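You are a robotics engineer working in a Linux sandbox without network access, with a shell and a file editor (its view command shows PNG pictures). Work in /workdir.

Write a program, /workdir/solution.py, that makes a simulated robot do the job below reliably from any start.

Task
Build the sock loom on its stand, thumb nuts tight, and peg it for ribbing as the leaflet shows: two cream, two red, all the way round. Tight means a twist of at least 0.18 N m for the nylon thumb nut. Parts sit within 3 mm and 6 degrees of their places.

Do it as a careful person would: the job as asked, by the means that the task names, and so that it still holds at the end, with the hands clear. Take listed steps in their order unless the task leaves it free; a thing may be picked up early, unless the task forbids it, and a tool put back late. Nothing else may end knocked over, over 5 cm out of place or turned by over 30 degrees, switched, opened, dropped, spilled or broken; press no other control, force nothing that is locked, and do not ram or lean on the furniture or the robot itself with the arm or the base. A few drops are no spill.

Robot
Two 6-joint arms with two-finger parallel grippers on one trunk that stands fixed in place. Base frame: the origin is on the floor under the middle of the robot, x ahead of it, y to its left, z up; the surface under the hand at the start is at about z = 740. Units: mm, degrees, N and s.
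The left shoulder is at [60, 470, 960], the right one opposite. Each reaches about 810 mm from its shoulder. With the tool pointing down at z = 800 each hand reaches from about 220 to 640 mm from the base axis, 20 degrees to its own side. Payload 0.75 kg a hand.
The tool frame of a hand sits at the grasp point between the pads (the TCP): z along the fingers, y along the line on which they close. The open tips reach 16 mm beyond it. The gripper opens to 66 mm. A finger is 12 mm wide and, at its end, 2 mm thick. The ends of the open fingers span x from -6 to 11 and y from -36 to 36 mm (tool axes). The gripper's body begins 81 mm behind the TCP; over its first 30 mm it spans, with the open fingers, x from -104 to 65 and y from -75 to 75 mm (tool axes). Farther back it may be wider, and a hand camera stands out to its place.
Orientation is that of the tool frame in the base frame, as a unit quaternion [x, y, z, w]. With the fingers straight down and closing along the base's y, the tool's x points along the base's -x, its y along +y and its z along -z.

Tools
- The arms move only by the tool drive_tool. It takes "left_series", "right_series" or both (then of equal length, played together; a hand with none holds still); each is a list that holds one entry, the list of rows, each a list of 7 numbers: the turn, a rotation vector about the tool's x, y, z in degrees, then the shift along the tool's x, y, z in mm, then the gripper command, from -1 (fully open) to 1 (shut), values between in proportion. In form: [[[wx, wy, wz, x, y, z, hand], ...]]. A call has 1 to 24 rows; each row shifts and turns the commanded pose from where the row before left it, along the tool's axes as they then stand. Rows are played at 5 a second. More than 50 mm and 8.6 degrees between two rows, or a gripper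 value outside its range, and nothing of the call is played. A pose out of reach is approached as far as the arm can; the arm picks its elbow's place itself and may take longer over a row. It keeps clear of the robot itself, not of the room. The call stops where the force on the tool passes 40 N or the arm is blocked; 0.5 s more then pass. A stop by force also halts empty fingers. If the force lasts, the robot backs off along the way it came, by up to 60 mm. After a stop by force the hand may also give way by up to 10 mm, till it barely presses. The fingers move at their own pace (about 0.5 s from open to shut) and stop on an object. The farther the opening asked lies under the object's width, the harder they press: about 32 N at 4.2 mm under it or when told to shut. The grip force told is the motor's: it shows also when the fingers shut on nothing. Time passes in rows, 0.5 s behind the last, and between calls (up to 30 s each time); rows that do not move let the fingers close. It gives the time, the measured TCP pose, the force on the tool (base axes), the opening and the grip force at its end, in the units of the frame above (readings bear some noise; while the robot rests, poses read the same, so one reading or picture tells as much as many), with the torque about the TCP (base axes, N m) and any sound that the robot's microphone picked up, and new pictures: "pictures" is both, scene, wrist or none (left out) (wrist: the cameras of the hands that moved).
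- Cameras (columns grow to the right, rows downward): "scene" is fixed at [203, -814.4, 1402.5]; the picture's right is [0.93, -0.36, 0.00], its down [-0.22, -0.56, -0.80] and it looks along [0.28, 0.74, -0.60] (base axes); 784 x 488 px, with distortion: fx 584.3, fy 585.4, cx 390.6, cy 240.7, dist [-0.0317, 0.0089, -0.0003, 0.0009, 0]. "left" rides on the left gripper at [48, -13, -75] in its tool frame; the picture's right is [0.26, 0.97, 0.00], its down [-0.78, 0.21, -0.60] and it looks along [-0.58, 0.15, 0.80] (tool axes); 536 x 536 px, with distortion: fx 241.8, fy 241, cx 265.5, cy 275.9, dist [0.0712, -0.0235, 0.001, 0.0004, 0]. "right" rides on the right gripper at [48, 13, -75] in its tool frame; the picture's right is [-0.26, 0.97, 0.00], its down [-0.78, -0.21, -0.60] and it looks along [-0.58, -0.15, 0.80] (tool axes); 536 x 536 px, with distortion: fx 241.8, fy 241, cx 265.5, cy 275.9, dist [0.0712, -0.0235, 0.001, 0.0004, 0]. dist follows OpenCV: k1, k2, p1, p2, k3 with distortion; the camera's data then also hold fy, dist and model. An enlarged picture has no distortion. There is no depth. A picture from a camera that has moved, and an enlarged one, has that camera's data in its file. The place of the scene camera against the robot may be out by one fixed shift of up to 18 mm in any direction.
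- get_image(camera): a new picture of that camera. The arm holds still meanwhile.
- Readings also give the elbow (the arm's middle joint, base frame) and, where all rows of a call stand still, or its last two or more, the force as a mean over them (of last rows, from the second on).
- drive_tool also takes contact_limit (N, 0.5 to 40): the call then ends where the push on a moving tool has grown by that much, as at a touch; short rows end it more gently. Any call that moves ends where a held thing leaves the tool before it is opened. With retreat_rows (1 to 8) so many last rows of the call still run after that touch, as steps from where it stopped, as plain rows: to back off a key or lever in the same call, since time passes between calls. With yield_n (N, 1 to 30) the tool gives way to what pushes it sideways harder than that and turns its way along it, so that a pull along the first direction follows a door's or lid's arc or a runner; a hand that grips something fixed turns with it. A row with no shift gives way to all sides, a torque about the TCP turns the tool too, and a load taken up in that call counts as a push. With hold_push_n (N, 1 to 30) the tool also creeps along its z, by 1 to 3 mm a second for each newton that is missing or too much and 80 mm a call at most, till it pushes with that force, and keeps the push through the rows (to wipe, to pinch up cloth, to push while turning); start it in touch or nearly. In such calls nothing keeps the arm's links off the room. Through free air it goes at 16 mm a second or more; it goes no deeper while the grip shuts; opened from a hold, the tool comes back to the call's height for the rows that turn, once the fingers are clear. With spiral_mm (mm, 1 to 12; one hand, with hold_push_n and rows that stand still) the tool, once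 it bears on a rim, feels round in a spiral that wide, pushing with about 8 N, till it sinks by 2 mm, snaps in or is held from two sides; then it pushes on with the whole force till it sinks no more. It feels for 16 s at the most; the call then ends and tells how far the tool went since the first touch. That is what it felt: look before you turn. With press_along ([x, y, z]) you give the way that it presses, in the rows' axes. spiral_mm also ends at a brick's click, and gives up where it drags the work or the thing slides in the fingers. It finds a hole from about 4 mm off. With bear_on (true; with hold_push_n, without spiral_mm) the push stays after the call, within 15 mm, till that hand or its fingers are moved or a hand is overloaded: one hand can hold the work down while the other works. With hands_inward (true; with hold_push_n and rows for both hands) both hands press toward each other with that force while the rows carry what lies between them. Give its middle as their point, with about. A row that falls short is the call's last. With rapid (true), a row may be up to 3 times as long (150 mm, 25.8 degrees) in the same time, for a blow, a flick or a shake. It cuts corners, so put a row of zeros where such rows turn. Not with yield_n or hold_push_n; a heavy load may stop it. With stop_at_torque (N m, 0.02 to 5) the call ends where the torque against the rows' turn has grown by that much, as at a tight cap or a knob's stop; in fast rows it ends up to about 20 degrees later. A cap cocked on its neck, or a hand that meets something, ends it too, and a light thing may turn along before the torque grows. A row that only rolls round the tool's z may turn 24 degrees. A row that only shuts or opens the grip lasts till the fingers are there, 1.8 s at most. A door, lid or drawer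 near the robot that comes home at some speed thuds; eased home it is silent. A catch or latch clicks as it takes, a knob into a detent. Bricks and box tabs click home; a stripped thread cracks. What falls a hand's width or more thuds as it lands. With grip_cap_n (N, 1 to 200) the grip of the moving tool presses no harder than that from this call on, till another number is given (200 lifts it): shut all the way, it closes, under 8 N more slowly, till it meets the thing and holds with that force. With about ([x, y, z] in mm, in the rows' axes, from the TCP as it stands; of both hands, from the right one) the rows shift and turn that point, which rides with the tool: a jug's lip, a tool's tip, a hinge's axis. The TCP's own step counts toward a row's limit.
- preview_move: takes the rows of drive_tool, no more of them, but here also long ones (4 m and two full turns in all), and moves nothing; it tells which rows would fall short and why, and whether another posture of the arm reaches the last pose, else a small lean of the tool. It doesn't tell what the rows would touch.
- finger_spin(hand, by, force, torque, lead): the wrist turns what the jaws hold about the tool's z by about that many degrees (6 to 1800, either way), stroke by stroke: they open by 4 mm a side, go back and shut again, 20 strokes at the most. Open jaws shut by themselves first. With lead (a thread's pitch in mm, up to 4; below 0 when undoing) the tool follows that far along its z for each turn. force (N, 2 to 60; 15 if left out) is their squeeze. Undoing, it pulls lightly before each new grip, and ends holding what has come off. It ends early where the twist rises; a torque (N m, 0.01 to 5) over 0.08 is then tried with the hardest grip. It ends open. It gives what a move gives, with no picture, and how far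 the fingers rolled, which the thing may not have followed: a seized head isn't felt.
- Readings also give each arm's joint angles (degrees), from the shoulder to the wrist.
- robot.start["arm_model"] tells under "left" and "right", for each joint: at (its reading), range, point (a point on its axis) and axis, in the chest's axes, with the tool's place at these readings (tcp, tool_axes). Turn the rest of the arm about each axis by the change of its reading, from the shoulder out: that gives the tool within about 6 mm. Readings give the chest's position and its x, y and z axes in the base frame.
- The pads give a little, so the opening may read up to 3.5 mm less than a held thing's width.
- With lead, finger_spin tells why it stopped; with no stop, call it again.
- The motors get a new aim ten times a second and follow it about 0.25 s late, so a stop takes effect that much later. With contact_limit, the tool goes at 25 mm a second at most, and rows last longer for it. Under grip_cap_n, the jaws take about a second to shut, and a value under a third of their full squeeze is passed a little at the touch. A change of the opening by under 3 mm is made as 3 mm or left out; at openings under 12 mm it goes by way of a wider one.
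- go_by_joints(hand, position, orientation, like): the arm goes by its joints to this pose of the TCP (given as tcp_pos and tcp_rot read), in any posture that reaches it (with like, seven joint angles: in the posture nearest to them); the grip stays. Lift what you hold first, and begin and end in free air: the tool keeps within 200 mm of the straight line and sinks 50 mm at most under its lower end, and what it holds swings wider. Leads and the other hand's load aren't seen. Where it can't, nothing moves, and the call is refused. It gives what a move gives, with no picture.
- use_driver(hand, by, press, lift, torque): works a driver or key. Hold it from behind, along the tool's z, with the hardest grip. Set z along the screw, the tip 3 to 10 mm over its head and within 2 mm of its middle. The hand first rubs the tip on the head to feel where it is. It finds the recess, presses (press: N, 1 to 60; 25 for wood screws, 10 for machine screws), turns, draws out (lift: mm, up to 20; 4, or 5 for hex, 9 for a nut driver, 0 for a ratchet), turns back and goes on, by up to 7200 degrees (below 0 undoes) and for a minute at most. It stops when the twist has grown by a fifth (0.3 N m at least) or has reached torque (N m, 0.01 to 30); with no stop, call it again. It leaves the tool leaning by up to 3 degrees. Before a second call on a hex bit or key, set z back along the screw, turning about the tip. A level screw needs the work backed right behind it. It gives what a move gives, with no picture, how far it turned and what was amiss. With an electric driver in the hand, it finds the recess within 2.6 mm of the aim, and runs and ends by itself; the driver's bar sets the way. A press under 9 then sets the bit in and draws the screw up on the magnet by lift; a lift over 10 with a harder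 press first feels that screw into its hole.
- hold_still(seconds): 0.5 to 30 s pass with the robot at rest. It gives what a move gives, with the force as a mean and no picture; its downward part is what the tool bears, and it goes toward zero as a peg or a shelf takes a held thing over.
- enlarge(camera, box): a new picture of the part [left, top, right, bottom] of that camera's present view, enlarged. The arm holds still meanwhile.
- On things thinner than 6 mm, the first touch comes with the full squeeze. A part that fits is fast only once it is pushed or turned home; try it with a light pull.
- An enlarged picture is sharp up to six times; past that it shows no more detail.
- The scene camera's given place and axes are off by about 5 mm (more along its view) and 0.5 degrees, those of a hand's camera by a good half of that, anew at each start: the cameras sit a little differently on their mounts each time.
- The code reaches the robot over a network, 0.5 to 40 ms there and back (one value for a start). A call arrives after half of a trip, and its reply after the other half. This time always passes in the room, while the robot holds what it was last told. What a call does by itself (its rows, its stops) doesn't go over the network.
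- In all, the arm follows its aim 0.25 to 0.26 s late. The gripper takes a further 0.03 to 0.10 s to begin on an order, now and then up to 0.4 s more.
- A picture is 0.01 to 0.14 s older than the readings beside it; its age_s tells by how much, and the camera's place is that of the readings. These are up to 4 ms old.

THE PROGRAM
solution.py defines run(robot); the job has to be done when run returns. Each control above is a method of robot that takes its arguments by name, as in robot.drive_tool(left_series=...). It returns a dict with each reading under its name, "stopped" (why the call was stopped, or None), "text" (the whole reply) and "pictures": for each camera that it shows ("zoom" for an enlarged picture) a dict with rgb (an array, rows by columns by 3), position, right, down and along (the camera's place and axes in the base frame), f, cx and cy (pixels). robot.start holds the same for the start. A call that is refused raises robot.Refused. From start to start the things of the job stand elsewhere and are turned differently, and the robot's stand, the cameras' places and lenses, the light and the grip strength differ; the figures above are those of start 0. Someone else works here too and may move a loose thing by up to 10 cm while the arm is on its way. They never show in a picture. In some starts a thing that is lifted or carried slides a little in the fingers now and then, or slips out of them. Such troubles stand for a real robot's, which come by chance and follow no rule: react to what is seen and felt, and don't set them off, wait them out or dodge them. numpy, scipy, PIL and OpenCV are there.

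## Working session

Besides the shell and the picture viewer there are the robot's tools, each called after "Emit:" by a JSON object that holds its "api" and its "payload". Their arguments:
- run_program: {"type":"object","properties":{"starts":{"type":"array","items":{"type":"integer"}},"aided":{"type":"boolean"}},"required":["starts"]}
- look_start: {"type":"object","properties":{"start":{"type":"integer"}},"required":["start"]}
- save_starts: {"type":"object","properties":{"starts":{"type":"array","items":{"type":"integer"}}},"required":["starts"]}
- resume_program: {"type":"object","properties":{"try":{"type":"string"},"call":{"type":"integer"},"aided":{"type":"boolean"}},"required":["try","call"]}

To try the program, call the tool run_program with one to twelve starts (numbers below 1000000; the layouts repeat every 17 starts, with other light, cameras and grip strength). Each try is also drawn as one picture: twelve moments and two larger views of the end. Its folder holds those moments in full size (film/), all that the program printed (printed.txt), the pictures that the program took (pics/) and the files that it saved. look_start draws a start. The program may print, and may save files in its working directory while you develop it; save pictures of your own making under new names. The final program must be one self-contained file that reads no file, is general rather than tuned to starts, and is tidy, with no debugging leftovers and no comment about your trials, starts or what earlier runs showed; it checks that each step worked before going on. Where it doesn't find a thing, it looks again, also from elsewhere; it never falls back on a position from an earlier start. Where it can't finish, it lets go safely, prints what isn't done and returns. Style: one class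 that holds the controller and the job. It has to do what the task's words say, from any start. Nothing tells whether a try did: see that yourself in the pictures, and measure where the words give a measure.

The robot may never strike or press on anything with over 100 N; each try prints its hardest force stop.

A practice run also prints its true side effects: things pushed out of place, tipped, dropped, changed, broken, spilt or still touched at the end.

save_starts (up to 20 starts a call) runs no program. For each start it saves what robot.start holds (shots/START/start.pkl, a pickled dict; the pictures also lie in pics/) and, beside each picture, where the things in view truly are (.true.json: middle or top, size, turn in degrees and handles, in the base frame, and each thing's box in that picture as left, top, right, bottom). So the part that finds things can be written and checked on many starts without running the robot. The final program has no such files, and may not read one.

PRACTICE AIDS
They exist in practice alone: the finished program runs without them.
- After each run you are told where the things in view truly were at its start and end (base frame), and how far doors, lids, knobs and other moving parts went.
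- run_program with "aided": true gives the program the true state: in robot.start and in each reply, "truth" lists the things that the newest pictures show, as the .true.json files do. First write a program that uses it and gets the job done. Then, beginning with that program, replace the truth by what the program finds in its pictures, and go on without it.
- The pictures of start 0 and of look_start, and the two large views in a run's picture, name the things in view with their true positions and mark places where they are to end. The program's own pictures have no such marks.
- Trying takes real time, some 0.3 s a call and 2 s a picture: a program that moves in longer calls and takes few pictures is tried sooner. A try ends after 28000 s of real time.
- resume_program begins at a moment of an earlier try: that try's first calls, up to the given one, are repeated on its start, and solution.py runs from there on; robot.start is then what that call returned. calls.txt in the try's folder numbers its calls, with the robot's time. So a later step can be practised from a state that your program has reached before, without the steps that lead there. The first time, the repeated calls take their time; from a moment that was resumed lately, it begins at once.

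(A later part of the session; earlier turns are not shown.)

```bash
cd /workdir; cat src/l_job.py src/y_run.py
```

```text
    def sight(self, hand, seat):
        """Measures the held part and its seat in one picture."""
        view = self.look_at(hand, [self.carried_part(hand), seat], 30)
        self.measure_held(hand, view)
        hiding = [self.carried_part(hand)]
        if seat.in_loom:
            self.measure_loom(view, seat, hiding)
        elif seat.hosts:
            seen = locate(self.holder, [view], hiding + self.things(but=[self.holder]), (4, 4, 3, 0.5, 0.5, 2))
            if seen.share < 0.6:
                raise Trouble("the peg holder is not where it was")
            self.holder.pose, seat.pose = seen.pose, levelled(seen.pose @ seat.place)
        return view

    def take_aim(self, hand, seat):
        """Hovers over the seat and sights it, also from aside where the held part hides too much of the loom."""
        self.reach(hand, self.over_seat(seat, HOVER))
        view, clear = self.sight(hand, seat), self.clearance(hand)

        def telling(step):
            pose = shift(*step) @ self.tool(hand)
            if any(step) and not (np.isfinite(posture_cost(hand, pose)) and clear(pose)):
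                return -np.inf
            hiding = [make_part(self.held.shape, pose @ self.held.pose)]
            return self.telling(altered(view, camera=pose @ self.mount[hand]), hiding) - 0.3 * np.linalg.norm(step)

        if seat.in_loom and telling((0, 0, 0)) < 85:
            aside = max(product(range(-80, 81, 40), range(-80, 81, 40), (0, 40)), key=telling)
            self.reach(hand, shift(*aside) @ self.tool(hand))
            self.sight(hand, seat)
            self.reach(hand, self.over_seat(seat, HOVER))

    # ------------------------------------------------------------ taking and leaving

    def carried_part(self, hand):
        return make_part(self.held.shape, self.tool(hand) @ self.held.pose)

    def over_seat(self, seat, height):
        """The tool's pose that holds the part that high over the seat."""
        return shift(z=height) @ seat.pose @ inv(self.held.pose)

    def off_seat(self, hand, seat):
        """How far beside the seat the held part is, and how high over it."""
        x, y, z = (self.carried_part(hand).pose - seat.pose)[:3, 3]
        return np.hypot(x, y), z

    def settle(self, hand, pose, within=1.5):
        """Slides to the pose, and again while the tool is still off it; gives by how much it is."""
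        for _ in range(3):
            self.slide(hand, pose, 6)
            miss = np.linalg.norm((self.tool(hand) - pose)[:3, 3])
            if miss < within:
                break
        return miss

    def approach(self, move):
        """Finds the part again from close by; tells whether it is still where the move was planned for."""
        hand, part, planned = move.hand, move.part, move.part.pose
        self.reach(hand, shift(z=HOVER) @ planned @ move.take)
        self.set_opening(hand, OPEN)
        for _ in range(2):
            view, others = self.look_at(hand, [part], 20), self.things(but=[part])
            guesses = [part] + [altered(part, pose=planned @ NUT_FLIPPED)] * (part.shape is NUT and on_end(part))
            seen = best_of([locate(guess, [view], others, (4, 4, 2.5, 0.7, 0.7, 5)) for guess in guesses])
            red = part.shape is PEG and colour_share(make_part(PEG, seen.pose, "red"), [view], others) > 0.5
            if seen.share > 0.7 and red == (part.colour == "red"):
                part.pose = seen.pose
                return np.linalg.norm((seen.pose - planned)[:3, 3]) < 6
            self.slide(hand, self.tool(hand) @ shift(15, 0, -10))
        raise Trouble(f"the {part.shape.name} is not where it was")

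    def take(self, move):
        """Grips the part and lifts it."""
        hand, shape, goal = move.hand, move.part.shape, move.part.pose @ move.take
        self.opening[hand] = shape.opening
        self.slide(hand, shift(z=40) @ goal)
        if self.settle(hand, shift(z=22) @ goal, 3) > 5 or self.settle(hand, goal) > 5:
            raise Trouble(f"the fingers don't get to the {shape.name}")
        self.set_opening(hand, 0)
        if not shape.width - 6 < self.readings[hand + "_width"] < shape.width + 1.5:
            raise Trouble(f"the fingers missed the {shape.name}")
        self.loose = [part for part in self.loose if part is not move.part]
        self.held = SimpleNamespace(shape=shape, pose=inv(move.leave), grip=move.leave, origin=goal @ inv(move.leave), views=[])
        self.rise(hand)

    def lower_into(self, hand, seat):
        """Lowers the held part past the seat's rim; where it lands on the rim, lifts it and aims anew."""
        entry = seat.shape.entry
        for attempt in range(12):
            if attempt in (4, 8):
                self.rise(hand, HOVER - entry)
                self.take_aim(hand, seat)
            self.slide(hand, self.over_seat(seat, entry + 8))
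            if attempt % 2 == 0:
                self.sight(hand, seat)
            aside = shift(*turn(2, 137 * attempt)[:2, 0] * (attempt % 4 > 1))
            self.settle(hand, aside @ self.over_seat(seat, entry + 4), 1.0)
            self.slide(hand, aside @ self.over_seat(seat, entry - 6), 3, learn=0)
            if seat.shape is NUT:
                self.swing(hand, shift(z=entry - 5.5) @ seat.pose, inv(self.held.pose), 0, 60)
                self.sight(hand, seat)
            beside, height = self.off_seat(hand, seat)
            if (beside < 1.5 and height < entry) if seat.shape is NUT else height < entry - 3:
                return
        raise Trouble(f"the {seat.shape.name} does not go in")

    def push_home(self, hand, seat):
        for beyond in (4, 9, 16):
            self.slide(hand, self.over_seat(seat, -beyond), 5, learn=0)
            if self.off_seat(hand, seat)[1] < 1.2:
                break

    def let_go(self, hand):
        """Takes the push off what is held, opens the fingers a little and lifts them clear."""
        self.held = None
        self.adrift.add(hand)
        self.follow(hand, [self.joints(hand)], learn=0)
        if self.opening[hand] == 0:
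            self.set_opening(hand, min(self.readings[hand + "_width"] + 11, OPEN))
        self.rise(hand)

    def confirm(self, hand, seat):
        """Checks that the part sits in its seat; one that sits askew counts as loose again."""
        self.set_opening(hand, OPEN)
        view = self.look_at(hand, [seat], 30)
        self.measure_loom(view, seat, [seat])
        seat.filled = True
        seen = self.inspect(seat, [view])
        if seat.filled and not on_end(seat):
            seat.play = np.clip((inv(self.stand.pose) @ seen.pose - seat.place)[:2, 3], -2, 2)
            self.place_loom(self.stand.pose)
        elif not seat.filled and seen.share > 0.75 and seat.shape is not NUT:
            self.loose.append(make_part(seat.shape, seen.pose, seat.colour))
        elif not seat.filled:
            raise Trouble(f"the {seat.shape.name} is not in its seat")

    def put(self, hand, seat):
        """Brings the held part to a seat of the loom or to a rest, and leaves it there."""
        self.take_aim(hand, seat)
        if seat.in_loom or seat.hosts:
            self.lower_into(hand, seat)
        else:
            self.slide(hand, self.over_seat(seat, 10))
            self.slide(hand, self.over_seat(seat, -2), 4, learn=0)
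        if seat.shape is not NUT and (seat.in_loom or seat.hosts):
            self.push_home(hand, seat)
        seat.turned = 0
        self.let_go(hand)

    # ------------------------------------------------------------ the nuts

    def swing(self, hand, pose, hold, start, end, learn=0.0):
        """Turns the tool clockwise about a nut at that pose, from one angle to the other; gives the twist then felt."""
        angles = np.linspace(start, end, 2 + int(abs(end - start) / 7.5))[1:]
        self.follow(hand, backward(hand, pose @ turn(2, -angles) @ hold), learn)
        return self.readings[hand + "_torque"][2]

    def tighten(self, seat):
        """Runs a nut down its stud, stroke by stroke and in ever smaller steps, till it holds against the twist."""
        cost = grip_costs(NUT, seat.pose, self.maps_without([seat]))
        lengths = stroke_lengths(cost)
        best = np.unravel_index((lengths - 6 * np.minimum(cost, 99)).argmax(), cost.shape)
        hand, hold, length = list(SIDE)[best[0]], NUT.spins[best[2]] @ NUT.grips[best[1]], lengths[best]
        if length < 30:
            raise Trouble("there is no room to turn a nut")
        self.opening[hand] = NUT.opening
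        self.reach(hand, shift(z=HOVER) @ seat.pose @ hold)
        nut = make_part(NUT, shift(z=4) @ seat.pose)
        self.slide(hand, shift(z=24) @ nut.pose @ hold)
        first, seen_at, twists, firm = seat.turned, -360, [RUNNING_TWIST] * 5, False
        while not firm:
            if seat.turned - first > 9 * 360:
                raise Trouble("a nut does not get tight")
            if seat.turned - seen_at > 250:
                seen = locate(nut, [self.look_at(hand, [nut], 10)], self.things(but=[seat]), (3, 3, 3, 0.3, 0.3, 0))
                if seen.share < 0.6:
                    raise Trouble("a nut is not on its stud")
                nut.pose, seen_at = shift(*(seen.pose - nut.pose)[:3, 3]) @ nut.pose, seat.turned
            self.settle(hand, nut.pose @ hold)
            self.set_opening(hand, 0)
            if abs(self.readings[hand + "_width"] - NUT.width + 1) > 3.5:
                raise Trouble("the fingers missed a nut")
            angle = 0
            while angle < length and not firm:
                running = min(np.median(twists), MOST_RUNNING_TWIST)
                step = min(6 if max(twists[-2:]) - running > SNUG_TWIST else 22, length - angle)
                nut.pose = shift(z=-PITCH * step / 360) @ nut.pose
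                twists.append(self.swing(hand, nut.pose, hold, angle, angle + step))
                angle, seat.turned = angle + step, seat.turned + step
                firm = twists[-1] - running > TIGHT_TWIST and twists[-2] - running > SNUG_TWIST
            self.set_opening(hand, NUT.opening)
            if not firm:
                self.swing(hand, nut.pose, hold, angle, 0, learn=0.5)
        if seat.turned < 4 * 360 and nut.pose[2, 3] - seat.pose[2, 3] > 3:
            raise Trouble("a nut jams before it is down")
        seat.tight = True
        self.let_go(hand)
        self.confirm(hand, seat)

    # ------------------------------------------------------------ the job

    def maps_without(self, parts):
        return swollen(height_map(self.ground, self.things(but=parts)))

    def rests(self, shape):
        """Free places where a part can be put down to be gripped anew."""
        x, y, z = self.stand.pose[:3, 3]
        spots = [(x - 128, aside) for aside in range(-160, 161, 40)]
        spots += [(x + ahead, y + aside) for ahead in (-60, 20) for aside in (-200, 200)]
        ways = [turn(2, angle) @ getattr(shape, "lying", np.eye(4)) for angle in range(0, 360, 45)]
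        poses = [shift(*spot, z) @ way for spot in spots for way in ways + [np.eye(4)] * (shape is NUT)]
        heights = height_map(self.ground, self.things())
        uneven = cv2.morphologyEx(heights, cv2.MORPH_GRADIENT, disc(9)) + abs(heights - z) > 4
        free = [SimpleNamespace(shape=shape, pose=pose, in_loom=False, hosts=[], cost=4 * (lean(pose) > 45))
                for pose in poses if not uneven[cells(carried(pose, lattice(*shape.boxes[0])))].any()]
        if shape is PEG and self.holder:
            holes = [shift(x, y, HOLDER.level - TENON) for x, y, _ in HOLDER.holes]
            free += [SimpleNamespace(shape=PEG, place=place, pose=levelled(self.holder.pose @ place), in_loom=False,
                                     hosts=[self.holder], cost=2)
                     for place in holes if not nearby(self.loose, self.holder.pose @ place, 18)]
        return free

    def choose(self, seats):
        """The first move toward filling one of the seats, the farthest first."""
        shape, colour = seats[0].shape, seats[0].colour
        parts = [part for part in self.loose if part.shape is shape and part.colour == colour]
        if not parts:
            raise Trouble(f"no {shape.name} is to be seen")
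        for seat in sorted(seats, key=lambda seat: -seat.place[0, 3]):
            move = first_move(parts, seat, self.rests(shape), self.maps_without)
            if np.isfinite(move.cost):
                return move
        raise Trouble(f"no {shape.name} can be brought to its seat")

    def work(self):
        """Does the next piece of the job, in the leaflet's order; tells whether there was one."""
        for step in self.steps:
            slack = [seat for seat in step if seat.shape is NUT and seat.filled and not seat.tight]
            empty = [seat for seat in step if not seat.filled]
            if slack:
                self.tighten(slack[0])
            elif empty:
                move = self.choose(empty)
                if self.approach(move):
                    self.take(move)
                    self.put(move.hand, move.seat)
                    if move.seat.in_loom:
                        self.confirm(move.hand, move.seat)
                    else:
                        self.loose.append(make_part(move.part.shape, move.seat.pose, move.part.colour))
            if slack or empty:
                return True
        return False

    def back_off(self):
        """Puts back what is still held, and lifts the hand clear."""
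        hand = self.busy
        if self.held and self.held.origin is not None and self.readings[hand + "_width"] > 3:
            origin, self.held.origin = self.held.origin, None
            pose = origin @ inv(self.held.pose)
            if not np.isfinite(posture_cost(hand, shift(z=[0, HOVER]) @ pose)).all():
                pose = origin @ self.held.grip
            self.rise(hand)
            self.reach(hand, shift(z=HOVER) @ pose)
            self.slide(hand, pose, 6, learn=0)
        self.let_go(hand)

    def undone(self):
        """What the job still lacks, in words."""
        lacks = [f"a {'red ' * (seat.colour == 'red')}{seat.shape.name} is not {'tight' if seat.filled else 'in place'}"
                 for seat in self.seats() if not seat.filled or (seat.shape is NUT and not seat.tight)]
        return [f"{lack} ({lacks.count(lack)}x)" for lack in dict.fromkeys(lacks)]

    def build(self):
        """Works till a last look over the table finds nothing left to do; after trouble it takes stock anew."""
        moves, troubles, troubled = 0, 0, False
        while moves < MOST_MOVES and troubles < MOST_TROUBLES:
            try:
                if troubled:
                    self.back_off()
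                    troubled = False
                if self.area is None:
                    self.calibrate()
                    self.learn_table()
                else:
                    self.take_stock(self.survey_views())
                if not self.undone():
                    break
                while moves < MOST_MOVES and self.work():
                    moves += 1
            except (Trouble, self.robot.Refused) as trouble:
                print("Trouble:", trouble)
                troubles, troubled = troubles + 1, True
        self.withdraw(troubled)
        print("Not done: " + "; ".join(self.undone()) if self.undone() else "The loom is built and pegged.")

    def withdraw(self, troubled):
        """Lets go and takes both hands out of the way, as far as that can be done."""
        for action in [self.back_off] * troubled + [lambda: self.park(self.busy), *(partial(self.park, hand) for hand in SIDE)]:
            try:
                action()
            except (Trouble, self.robot.Refused) as trouble:
                print("Trouble:", trouble)


def run(robot):
    LoomBuilder(robot).build()
```

```bash
cd /workdir; cat src/z_dev.py; cat dev/m.py; cat dev/mk.sh; cat dev/sum.py; cat dev/g6.py
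```

```text
import pickle, time, base64, zlib, traceback, io
np.set_printoptions(precision=2,suppress=True,linewidth=170)
class Spy:
    def __init__(s,robot,n=0): s._r=robot; s.start=robot.start; s.Refused=robot.Refused; s.log=[]; s.n=n
    def __getattr__(s,name):
        f=getattr(s._r,name)
        def g(**k):
            t=time.time()
            try: r=f(**k)
            finally: s.n+=1; e=SPENT.setdefault(name,[0,0]); e[0]+=1; e[1]+=time.time()-t
            s.log.append(dict(n=s.n,name=name,res={a:b for a,b in r.items() if a not in('pictures','text')}))
            more=[l for l in r.get('text','').split('\n') if any(w in l.lower() for w in('sound','thud','click','crack','heard'))]
            if more: say(s.n,'SOUND',more)
            return r
        return g
SPENT={}
LOG=open('log.txt','w')
def say(*a): print(*a,file=LOG,flush=True)
SHAPES={s.name:s for s in (STAND,BAR,RAIL,HOLDER,PEG,NUT)}
class Pk(pickle.Pickler):
    def persistent_id(s,o): return o.name if any(o is v for v in SHAPES.values()) else None
class Un(pickle.Unpickler):
    def persistent_load(s,n): return SHAPES[n]
def pdump(o):
    f=io.BytesIO(); Pk(f).dump(o); return f.getvalue()
def pload(b): return Un(io.BytesIO(b)).load()
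FITS=[]
_best_fit=best_fit
def best_fit(shape,starts,views,doubt,others=(),slack=0.001,toll=0.0):
    r=_best_fit(shape,starts,views,doubt,others,slack,toll); ch=change_between(starts[0],r.pose); held=views[0].free is views[0].between
    say(f'    fit {"held " if held else ""}{shape.name} v{views[0].n}{"+"*(len(views)>1)} {r.share:.2f}/{r.count}',np.round(ch,1))
    T=views[0].toolpose if held else np.eye(4)
    if len(views)==1: FITS.append((views[0].n,shape,T@starts[0],T@r.pose,[make_part(o.shape,o.pose) for o in others],doubt,held or None))
    return r
_Trouble=Trouble
class Trouble(_Trouble):
    seen=[]
    def __init__(s,m):
        s.seen.append(m)
        if s.seen.count(m)>4 or len(s.seen)>10: say('TROUBLE',m,'< too often'); raise RuntimeError('too often')
        super().__init__(m); say('TROUBLE',m,'<',' < '.join(f.name for f in traceback.extract_stack()[-2:-9:-1]))
def pp(p): return f'{p.shape.name[:4]}{"R" if p.colour=="red" else ""}({p.pose[0,3]:.0f},{p.pose[1,3]:.0f},{p.pose[2,3]:.0f})'+(f'L{lean(p.pose):.0f}' if lean(p.pose)>5 else '')
class Dev(LoomBuilder):
    def __init__(s,robot,state=None,n=0):
        if state is None: super().__init__(Spy(robot))
        else:
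            super().__init__(SimpleNamespace(start=dict(robot.start,pictures={h:dict(position=[0,0,0],right=[1,0,0],down=[0,1,0],along=[0,0,1],f=1,cx=1,cy=1) for h in SIDE})))
            st=pload(zlib.decompress(base64.b85decode(state))); vars(s).update(st)
            s.robot=Spy(robot,st.get('ncall',n)); s.readings=robot.start
        s.views=[]; s.trace=[]; s.quiet=False
    def look(s,hand,box):
        v=super().look(hand,box); v.truth=s.robot.log[-1]['res'].get('truth'); v.n=s.robot.n; v.toolpose=s.tool(hand)
        s.views.append(SimpleNamespace(**{k:a for k,a in vars(v).items() if k not in('tone','likeness','rgb','free','between')},tool=s.tool(hand),width=s.readings[hand+'_width'],
            png=cv2.imencode('.jpg',v.rgb,[cv2.IMWRITE_JPEG_QUALITY,96,cv2.IMWRITE_JPEG_SAMPLING_FACTOR,cv2.IMWRITE_JPEG_SAMPLING_FACTOR_444])[1])); return v
    def play(s,hand,path,**o):
        try: super().play(hand,path,**o)
        except _Trouble as e: say('STOP',s.robot.n,s.readings.get('text','')[-300:].replace('\n',' | ')); raise
        r=s.readings; s.trace.append((s.robot.n,hand,s.aimed(hand),s.joints(hand),r[hand+'_wrist_force'],r[hand+'_torque'],s.sag[hand]))
    def slide(s,h,pose,*a,**k):
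        super().slide(h,pose,*a,**k)
        if not s.quiet: s.tell(h,'slide',pose)
    def anchor(s,h):
        a=s.aim[h]; super().anchor(h); say('  anchor',s.robot.n,h,np.round(s.joints(h)-s.aimed(h),1),s.readings['stopped'])
    def take_aim(s,h,seat):
        n=s.robot.n; super().take_aim(h,seat); say('    aimed',s.robot.n-n)
    def tell(s,h,tag,target=None):
        r=s.readings
        say(f'  {s.robot.n} {tag} z={s.tool(h)[2,3]:.1f} F',np.round(r[h+'_wrist_force']),'w',r[h+'_width'],'' if target is None else np.round(change_between(target,s.tool(h)),1))
    def choose(s,seats):
        m=super().choose(seats)
        say(f'MOVE n={s.robot.n} t={s.readings["time"]:.0f}',pp(m.part),'->','seat' if m.seat.in_loom else 'rest',m.seat.pose[:3,3].round(),m.hand,round(m.cost,1),'tilt',round(180-lean(m.part.pose@m.take)),round(180-lean(m.seat.pose@m.leave)),'grip',m.take[:3,3].round()); return m
    def off_seat(s,h,seat):
        r=super().off_seat(h,seat); say('    off',np.round(r,1)); return r
    def measure_held(s,h,v):
        p=s.held.pose; super().measure_held(h,v); say('    held',len(s.held.views),np.round(change_between(p,s.held.pose),1))
    def swing(s,h,pose,hold,a,b,learn=0.0):
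        t=super().swing(h,pose,hold,a,b,learn)
        if s.quiet and b>a: s.tw.append(round(t*100))
        elif s.quiet: say(f'  {s.robot.n} stroke z={pose[2,3]-s.nutz:.1f}',*s.tw); s.tw=[]
        return t
    def tighten(s,seat):
        say(f'TIGHTEN n={s.robot.n} t={s.readings["time"]:.0f}',seat.pose[:3,3].round()); s.quiet=True; s.tw=[]; s.nutz=seat.pose[2,3]
        try: super().tighten(seat)
        finally: s.quiet=False; say('  LAST',s.busy,*s.tw)
    def confirm(s,h,seat):
        super().confirm(h,seat); say('  CONFIRM',seat.filled)
    def adjust(s,parts):
        super().adjust(parts); say('ADJUST',len(s.sightings),s.offset,pp(s.stand))
    def take_stock(s,views):
        t=time.time(); super().take_stock(views)
        say(f'STOCK n={s.robot.n} t={s.readings["time"]:.0f} cpu={time.time()-t:.0f}',' '.join(''.join('T' if x.tight else 'x' if x.filled else '.' for x in st) for st in s.steps),pp(s.stand),round(heading(s.stand.pose),1),s.holder and pp(s.holder),len(s.loose),*map(pp,s.loose))
    def work(s):
        s.checkpoint(); return super().work()
    def state(s): return {k:a for k,a in vars(s).items() if k not in('robot','views','trace','readings')}|dict(ncall=s.robot.n)
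    def checkpoint(s):
        open(f'ck{s.robot.n}.pkl','wb').write(zlib.compress(pdump(s.state())))
    def dump(s,name='dump.pkl'):
        s.held=None
        open(name,'wb').write(zlib.compress(pdump(s.state()|dict(log=s.robot.log,views=s.views,trace=s.trace,fits=FITS,readings={k:v for k,v in s.readings.items() if k!='pictures'})),1))
def run(robot):
    b=Dev(robot,globals().get('STATE')); t=time.time()
    try: b.build()
    except Exception: say('CRASH',traceback.format_exc()); print('CRASH')
    finally: say(f'END n={b.robot.n} t={b.readings["time"]:.0f} real={time.time()-t:.0f} cpu={time.process_time():.0f}',{k:np.round(v).tolist() for k,v in SPENT.items()},b.undone()); b.dump()
import sys,glob,pickle,json,time; sys.path.insert(0,'/workdir/dev')
open('/workdir/out/all.py','w').write(''.join(open(_f).read() for _f in sorted(glob.glob('/workdir/src/[a-y]_*.py')))); exec(compile(open('/workdir/out/all.py').read(),'/workdir/out/all.py','exec'))
from mont import mont
np.set_printoptions(precision=2,suppress=True,linewidth=170)
def overlay(view,items,others=(),sc=1,im=None):
    if im is None: im=cv2.resize(view.rgb[:,:,::-1],None,fx=sc,fy=sc,interpolation=cv2.INTER_CUBIC)
    for shape,pose,*col in items:
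        for p in visible_edges(view,shape,pose,others)[1]:
            cv2.circle(im,tuple(int(a) for a in np.round(((p+.5)*sc-.5)*8)),6,col[0] if col else (0,255,255),-1,cv2.LINE_AA,3)
    return im
def undist(p):
    K=np.array([[p['f'],0,p['cx']],[0,p['fy'],p['cy']],[0,0,1]]); N=K.copy(); N[1,1]=p['f']
    return dict(p,rgb=cv2.undistort(p['rgb'],K,np.array(p['dist'],float),None,N))
def load(path):
    D=SimpleNamespace(**pickle.load(open(f'/workdir/runs/{path}/dump.pkl','rb')))
    for v in D.views: v.outlines_only=False; v.likeness={}; v.tone=cv2.GaussianBlur(v.rgb.astype(np.float32)+25,(0,0),0.8)
    return D
def alltruth(D):
    out={}
    for l in D.log:
        for t in l['res'].get('truth') or []: out[(t['name'],tuple(t['centre']))]=t
    return list(out.values())
def load2(s):
    D=load(f'009_start{s}')
    for v in D.views: v.camera=forward(v.hand,v.motors+D.offset[v.hand])[0]@D.mount[v.hand]
    T=alltruth(D); A=[];B=[]
    for t in T:
        if t['name'] in('loom rail','loom cross bar'):
            p=min(D.parts[2:],key=lambda p:np.linalg.norm(p.pose[:2,3]-t['centre'][:2])); A.append(t['centre'][:2]);B.append(p.pose[:2,3])
    M=cv2.estimateAffinePartial2D(np.array(A,'f4'),np.array(B,'f4'),method=cv2.LMEDS)[0]
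    for t in T: t['xy']=M@np.r_[t['centre'][:2],1]
    D.T=T; D.V=D.views[D.nsurvey:]
    for h in SIDE:
        M=np.vstack([sample(tint(v.rgb),px)[0][sample(v.free,px,0)[0]>0] for v in D.views[:D.nsurvey] if v.hand==h for px in [project(v,carried(D.stand.pose,frame(112,-130,130,0)[:,:3]))[0][None]]])
        for v in D.views:
            if v.hand==h: v.mat_tint=np.median(M,0)
    for p,sh in zip(D.parts,(STAND,HOLDER,RAIL,RAIL,BAR,BAR)): p.shape=sh; p.colour=None
    return D
import io,zlib
SHAPES={s.name:s for s in (STAND,BAR,RAIL,HOLDER,PEG,NUT)}
class Pk(pickle.Pickler):
    def persistent_id(s,o): return o.name if any(o is v for v in SHAPES.values()) else None
class Un(pickle.Unpickler):
    def persistent_load(s,n): return SHAPES[n]
def wake(v,D=None):
    if not hasattr(v,'tool'):
        v.tool=forward(v.hand,v.motors+D.offset[v.hand])[0]; v.width=[l for l in D.log if l['n']==v.n-1][0]['res'][v.hand+'_width']
    w=make_view(dict(rgb=cv2.imdecode(v.png,-1),f=v.f,cx=v.centre[0],cy=v.centre[1]),v.camera,v.tool,v.width)
    return SimpleNamespace(**(vars(v)|vars(w)))
def load3(path,name='dump.pkl'):
    D=SimpleNamespace(**Un(io.BytesIO(zlib.decompress(open(f'/workdir/runs/{path}/{name}','rb').read()))).load())
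    D.view=lambda n: wake([v for v in D.views if v.n==n][0],D)
    return D
def showfits(D,ns,cols=3,scale=.6):
    ims=[]
    for n in ns:
        v=D.view(n); im=v.rgb[:,:,::-1].copy()
        for f in D.fits:
            if f[0]==n: overlay(v if f[6] is None else altered(v,free=v.between),[(f[1],f[3],(0,255,255) if f[6] is None else (255,128,0))],f[4],im=im)
        ims.append(im)
    mont(ims,cols,scale=scale,labels=ns)
def builder(path):
    b=LoomBuilder.__new__(LoomBuilder); vars(b).update(Un(io.BytesIO(zlib.decompress(open('/workdir/runs/'+path,'rb').read()))).load()); return b
#!/bin/sh
cd /workdir; cat src/[a-y]_*.py src/z_dev.py "$@" > solution.py; python3 -c "import ast;ast.parse(open('/workdir/solution.py').read())"
import sys,re
for run in sys.argv[1:]:
    print('==',run); cur=None
    def flush():
        if cur: print(cur[0],'|',' '.join(cur[1]))
    for l in open(f'/workdir/runs/{run}/log.txt'):
        l=l.rstrip()
        if l.startswith(('MOVE','TIGHTEN')):
            flush(); l=re.sub(r'\s+',' ',l); l=re.sub(r' grip .*','',l).replace('MOVE ','').replace('. ',' ').replace('.]',']').replace('tilt ','/'); cur=[l,[]]
        elif l.startswith(('STOCK','END','CRASH','ADJUST')):
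            flush(); cur=None
            if not l.startswith('ADJUST'): print(' '.join(l.split()[:11]))
        elif cur is None:
            if l.startswith('TROUBLE'): print(l[:100])
        elif l.startswith('    off'): cur[1].append('o'+l.split()[-1].strip(']['))
        elif l.startswith('    fit loom'): cur[1].append('L'+l.split()[3].lstrip('0'))
        elif 'CONFIRM' in l: cur[1].append('OK' if 'True' in l else 'NO')
        elif l.startswith('TROUBLE'): cur[1].append('!!'+l[8:].split('<')[0][:50]+'<'+l.split('<')[1])
        elif 'LAST' in l: cur[1].append(' '.join(l.split()[-4:]))
        elif 'SOUND' in l: cur[1].append(l[-60:])
    flush()
exec(open('/workdir/dev/fake.py').read())
locate=lambda part,*a,**k: SimpleNamespace(pose=part.pose,share=.9,count=300)
best_fit=lambda shape,starts,*a,**k: SimpleNamespace(pose=starts[0],share=.9,count=300)
fit=lambda shape,start,*a,**k: SimpleNamespace(pose=start,share=.9,count=300)
colour_share=lambda *a: RED
for run in sys.argv[1:]:
    b=faked(run+'/ck86.pkl'); t=time.time()
    def tighten(seat): seat.tight=True
    b.tighten=tighten
    ta,tk,ap=b.take_aim,b.take,b.approach
    def take_aim(h,seat):
        n=b.robot.n; ta(h,seat); print(seat.shape.name[:3]+('' if seat.in_loom else '*')+str(b.robot.n-n),end=' ')
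    def take(m): b.robot.grab=m.part.shape.width-1; tk(m)
    def approach(m):
        global RED; RED=m.part.colour=='red'; return ap(m)
    b.take_aim,b.take,b.approach=take_aim,take,approach
    try:
        while b.work(): pass
    except Trouble as e: print('TROUBLE',e); b.back_off()
    print(run,b.undone(),b.robot.n,round(b.robot.t),round(time.time()-t))
```

```bash
cd /workdir; ls -t dev | head -20; grep -l "play" dev/h*.py dev/i*.py; cat dev/i2.py; cat dev/h3.py; cat dev/i1.py
```

```text
i2.py
i1.py
h9.py
h8.py
h7.py
h6.py
h5.py
h4.py
h3.py
h2.py
h1.py
g10.py
g9.py
g8.py
g7.py
fake.py
g6.py
g5.py
g4.py
g3.py
dev/h2.py
dev/h9.py
exec(open('/workdir/dev/m.py').read())
ims=[];labs=[]
for run,ns in (('024_start47',(944,946,1129,1187)),('024_start44',(766,748)),('024_start37',(381,765,767,833,835,867)),):
    D=load3(run)
    for n in ns:
        v=D.view(n); f=[f for f in D.fits if f[0]==n][0]; t=time.time()
        seen=recognise(make_part(NUT,f[2],'pale'),v,f[4]); print(run,n,round(lean(f[2])),'->',round(seen.share,2),seen.count,seen.pose[:3,3].round(1),round(lean(seen.pose)),round(time.time()-t,1))
        ims.append(overlay(v,[(NUT,seen.pose)])); labs.append(n)
mont(ims,6,scale=.48,labels=labs)
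exec(open('/workdir/dev/m.py').read())
b=builder('024_start36/ck1617.pkl'); p=b.loose[0]; print(p.pose.round(2),b.holder.pose[:3,3],heading(b.holder.pose))
c=grip_costs(PEG,p.pose,b.maps_without([p])); print(c.min(2).round(1))
c=grip_costs(PEG,p.pose,b.maps_without([p,b.holder])); print('no holder',c.min(2).round(1))
c=grip_costs(PEG,p.pose,swollen(b.ground)); print('no others',c.min(2).round(1))
seat=[s for s in b.seats() if not s.filled][0]
c=grip_costs(PEG,seat.pose,b.maps_without([p])); print('seat',c.min(2).round(1))
print(len(b.rests(PEG)))
H=height_map(b.ground,b.things()); r,c=cells(p.pose[:3,3]); im=cv2.applyColorMap(np.uint8(np.clip((H[r-120:r+160,c-150:c+130]-738)*2.5,0,255)),cv2.COLORMAP_JET)
D=load3('024_start36'); v=D.view(1348); im2=v.rgb[:,:,::-1].copy()
for f in D.fits:
    if f[0]==1348: overlay(altered(v,free=v.between),[(f[1],f[3],(255,128,0))],f[4],im=im2)
mont([cv2.resize(im,(536,536),interpolation=0),im2,D.view(1345).rgb[:,:,::-1].copy()],3,scale=.9,labels=[0,1348,1345])
H=b.maps_without([p])[0]; local=gripper_points(PEG.opening); spare=np.interp(-local[:,2],(-10,80),(0,5))
for g in range(9,15):
  for si,sp in enumerate(PEG.spins):
    T=p.pose@sp@PEG.grips[g]; tilt=180-lean(T)
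    if tilt<52 and abs(T[2,1])<.2:
        P=carried(T,local); h=headroom(H,P)-spare; i=h.argmin()
        print(g,si,round(tilt),posture_cost('right',T).round(1),posture_cost('right',shift(z=60)@T).round(1),h[i].round(1),local[i].round(),P[i].round(),(h<0).sum())
import re,glob,numpy as np
rows=[]
for f in sorted(glob.glob('/workdir/runs/02[34]*/log.txt')):
    cur=None
    for l in open(f):
        if l.startswith('MOVE'): cur=dict(run=f[-10:-8],head=l.split()[1],kind=l.split()[3][:3],seat='seat' in l,offs=[],ok=None); rows.append(cur)
        elif l.startswith('TIGHTEN'): cur=None
        elif cur and l.startswith('    off'): cur['offs'].append([float(x) for x in re.findall(r'-?\d+\.?\d*',l)])
        elif cur and 'CONFIRM' in l: cur['ok']='True' in l
ent=dict(peg=14,rai=29,cro=7)
for kind in ent:
    S=[r for r in rows if r['kind']==kind and r['offs']]; P=[]; tries=[]
    for r in S:
        i=next((i for i,o in enumerate(r['offs']) if o[1]<ent[kind]-3),None)
        if i is None or i+1>=len(r['offs']): continue
        tries.append(i+1); p=r['offs'][i+1]; P.append(p)
        if p[1]>3.5 or p[0]>5 or r['ok'] is False or i>2: print(kind,r['run'],r['head'],r['offs'],r['ok'])
    print(kind,len(P),np.bincount(tries),np.percentile(P,[50,90,100],axis=0).T.round(1).tolist())
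S=[r for r in rows if r['kind']=='thu' and r['offs']]; print(np.bincount([len(r['offs']) for r in S]))
```

```bash
cd /workdir; cat dev/h2.py; echo -----; cat dev/h9.py; cat dev/fake.py; python3 dev/i1.py
```

```text
exec(open('/workdir/dev/m.py').read())
import os,re
for run in sys.argv[1:]:
    cks=sorted(int(f[2:-4]) for f in os.listdir('/workdir/runs/'+run) if f.startswith('ck'))
    for n in cks[2::2][:12]:
        b=builder(f'{run}/ck{n}.pkl'); print(run,n,b.stand.pose[:3,3].round(1),round(heading(b.stand.pose),1),[s.play.round(1).tolist() for s in b.seats()[:4]])
-----
exec(open('/workdir/dev/m.py').read())
for run in sys.argv[1:]:
    D=load3(run); seats=sum(leaflet_steps()[:2],[]); last=None; rows=[]; offs=[]
    play=np.zeros((5,2)); places=[np.eye(4)]+[s.place for s in seats]; shapes=[STAND]+[s.shape for s in seats]
    model=lambda pl,T=np.eye(4): [make_part(sh,T@shift(*p)@P) for sh,P,p in zip(shapes,places,pl)]
    zero=joined(model(play))
    for n,shape,st,res,others,doubt,held in D.fits:
        if shape.name!='loom' or len(shape.boxes)!=20: continue
        v=D.view(n); others=nearby(others,st,250)
        a=fit(shape,res,[v],doubt,others,(1,.7))
        b=fit(zero,st,[v],doubt,others,(4,2.5,1.5,1,.7)); b=best_of([b,fit(zero,res,[v],doubt,others,(2.5,1.5,1,.7))])
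        J=joined(model(play)); c=best_of([fit(J,s,[v],doubt,others,(4,2.5,1.5,1,.7)) for s in (st,res)])
        parts=model(play,c.pose); own=[fit(p.shape,p.pose,[v],(.5,.5,.1,.1,.1,.3),others+[q for q in parts if q is not p],(1.5,1,.7)) for p in parts]
        d=np.array([(inv(c.pose)@o.pose-P)[:2,3] for o,P in zip(own,places)]); ok=np.array([o.share>.6 and o.count>25 for o in own])
        tot=sum(o.count for o in own)/max(1,sum(o.count/max(o.share,.01) for o in own))
        if ok[0]:
            new=d-d[0]; play[ok]+=.4*(new[ok]-play[ok]); play=np.clip(play,-1.5,1.5)
        rows.append((a.share,b.share,c.share,tot)); offs.append(play[1:].ravel().copy())
    R=np.array(rows); print(run,len(R),'mean',R.mean(0),'p10',np.percentile(R,10,axis=0),'min',R.min(0)); print('    ',np.array(offs)[[len(R)//4,len(R)//2,-1]].round(1).tolist(),flush=True)
exec(open('/workdir/dev/m.py').read())
class Fake:
    class Refused(Exception): pass
    def __init__(s,b): s.P=dict(b.aim); s.w={h:66. for h in SIDE}; s.t=0; s.n=0; s.b=b; s.grab=0; s.q={h:backward(h,s.P[h])-SAG for h in SIDE}
    def move(s,h): a=backward(h,s.P[h])-SAG; s.q[h]=np.clip(s.q[h],a-FRICTION,a+FRICTION)
    def read(s):
        r=dict(stopped=None,time=s.t); s.n+=1
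        for h in SIDE:
            s.move(h); q=s.q[h]; T,e=forward(h,q)
            r|={h+'_tcp_pos':T[:3,3],h+'_tcp_rot':Rotation.from_matrix(T[:3,:3]).as_quat(),h+'_joint angles':list(np.insert(q,2,0)),h+'_elbow':e,h+'_width':s.w[h],h+'_torque':[0,0,0]}
        return r
    def drive_tool(s,**k):
        (key,(rows,)),=k.items(); h=key.split('_')[0]
        for r in rows: s.P[h]=s.P[h]@nudged(np.eye(4),np.r_[r[3:6],r[:3]]); s.move(h); s.w[h]=max((1-r[6])*33,s.grab)
        s.t+=.5+.2*len(rows); return s.read()
    def go_by_joints(s,hand,position,orientation,like): s.P[hand]=read_pose({hand+'_tcp_pos':position,hand+'_tcp_rot':orientation},hand); return s.read()
    def enlarge(s,camera,box):
        f,cx,cy=s.b.lens[camera]; k=536/(box[2]-box[0])
        return dict(pictures=dict(zoom=dict(rgb=np.zeros((536,536,3),np.uint8),f=f*k,cx=(cx-box[0])*k,cy=(cy-box[1])*k)))
def faked(path):
    b=builder(path); b.robot=Fake(b); b.readings=b.robot.read(); return b
peg 34 n=1210 [[0.7, 11.1], [2.0, 10.7], [4.7, 10.3], [5.8, -0.2]] True
peg 38 n=1334 [[2.6, 12.8], [0.5, 11.7], [1.7, 13.1], [3.2, 12.9], [0.6, 9.3], [2.4, 0.4]] True
peg 36 n=1219 [[0.6, 8.1], [3.2, 6.3], [5.0, 5.8], [7.0, 4.8]] True
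peg 36 n=1489 [[0.8, 10.1], [6.0, 4.2], [5.8, -3.6]] True
peg 40 n=1059 [[0.2, 11.4], [1.6, 10.7], [5.8, 10.4], [6.8, 8.9], [5.7, -0.9]] True
peg 40 n=1132 [[2.5, 11.4], [0.8, 11.1], [0.6, 12.1], [1.8, 11.2], [0.2, 10.1], [1.1, -0.4]] True
peg 41 n=1088 [[1.1, 9.7], [8.0, 8.9], [11.6, 7.9], [15.7, 6.8]] None
peg 43 n=1161 [[2.8, 11.8], [2.7, 14.4], [2.5, 11.9], [1.9, 14.6], [0.5, 8.8], [0.9, 2.4], [2.1, 2.3], [3.1, 2.1]] True
peg 48 n=1182 [[1.1, 12.2], [1.7, 13.2], [0.5, 12.1], [2.3, 13.6], [0.9, 12.6], [1.2, 12.9], [0.8, 7.7], [1.8, 1.0]] True
peg 172 [  0 144  20   4   0   3   0   1] [[1.0, 2.1, 8.0], [-0.1, 1.0, 10.4]]
rai 44 n=136 [[0.4, 26.9], [1.3, 26.4], [0.7, 26.8], [1.9, 25.9], [1.7, 1.0]] True
rai 34 [ 0 27  5  1  1] [[1.0, 1.8, 2.2], [0.3, 1.3, 2.6]]
cro 47 n=173 [[0.2, 3.8], [0.9, 3.7], [1.1, 3.6], [2.1, 3.6]] True
cro 48 n=86 [[1.0, 4.3], [1.6, 4.6], [1.0, 4.1], [1.6, 5.2], [0.3, 3.1], [0.3, 1.4], [0.7, 1.4], [1.1, 1.3]] True
cro 34 [ 0 26  6  1  0  1] [[0.8, 1.3, 1.7], [0.7, 2.2, 3.7]]
[ 0 63  3  0  1]
```

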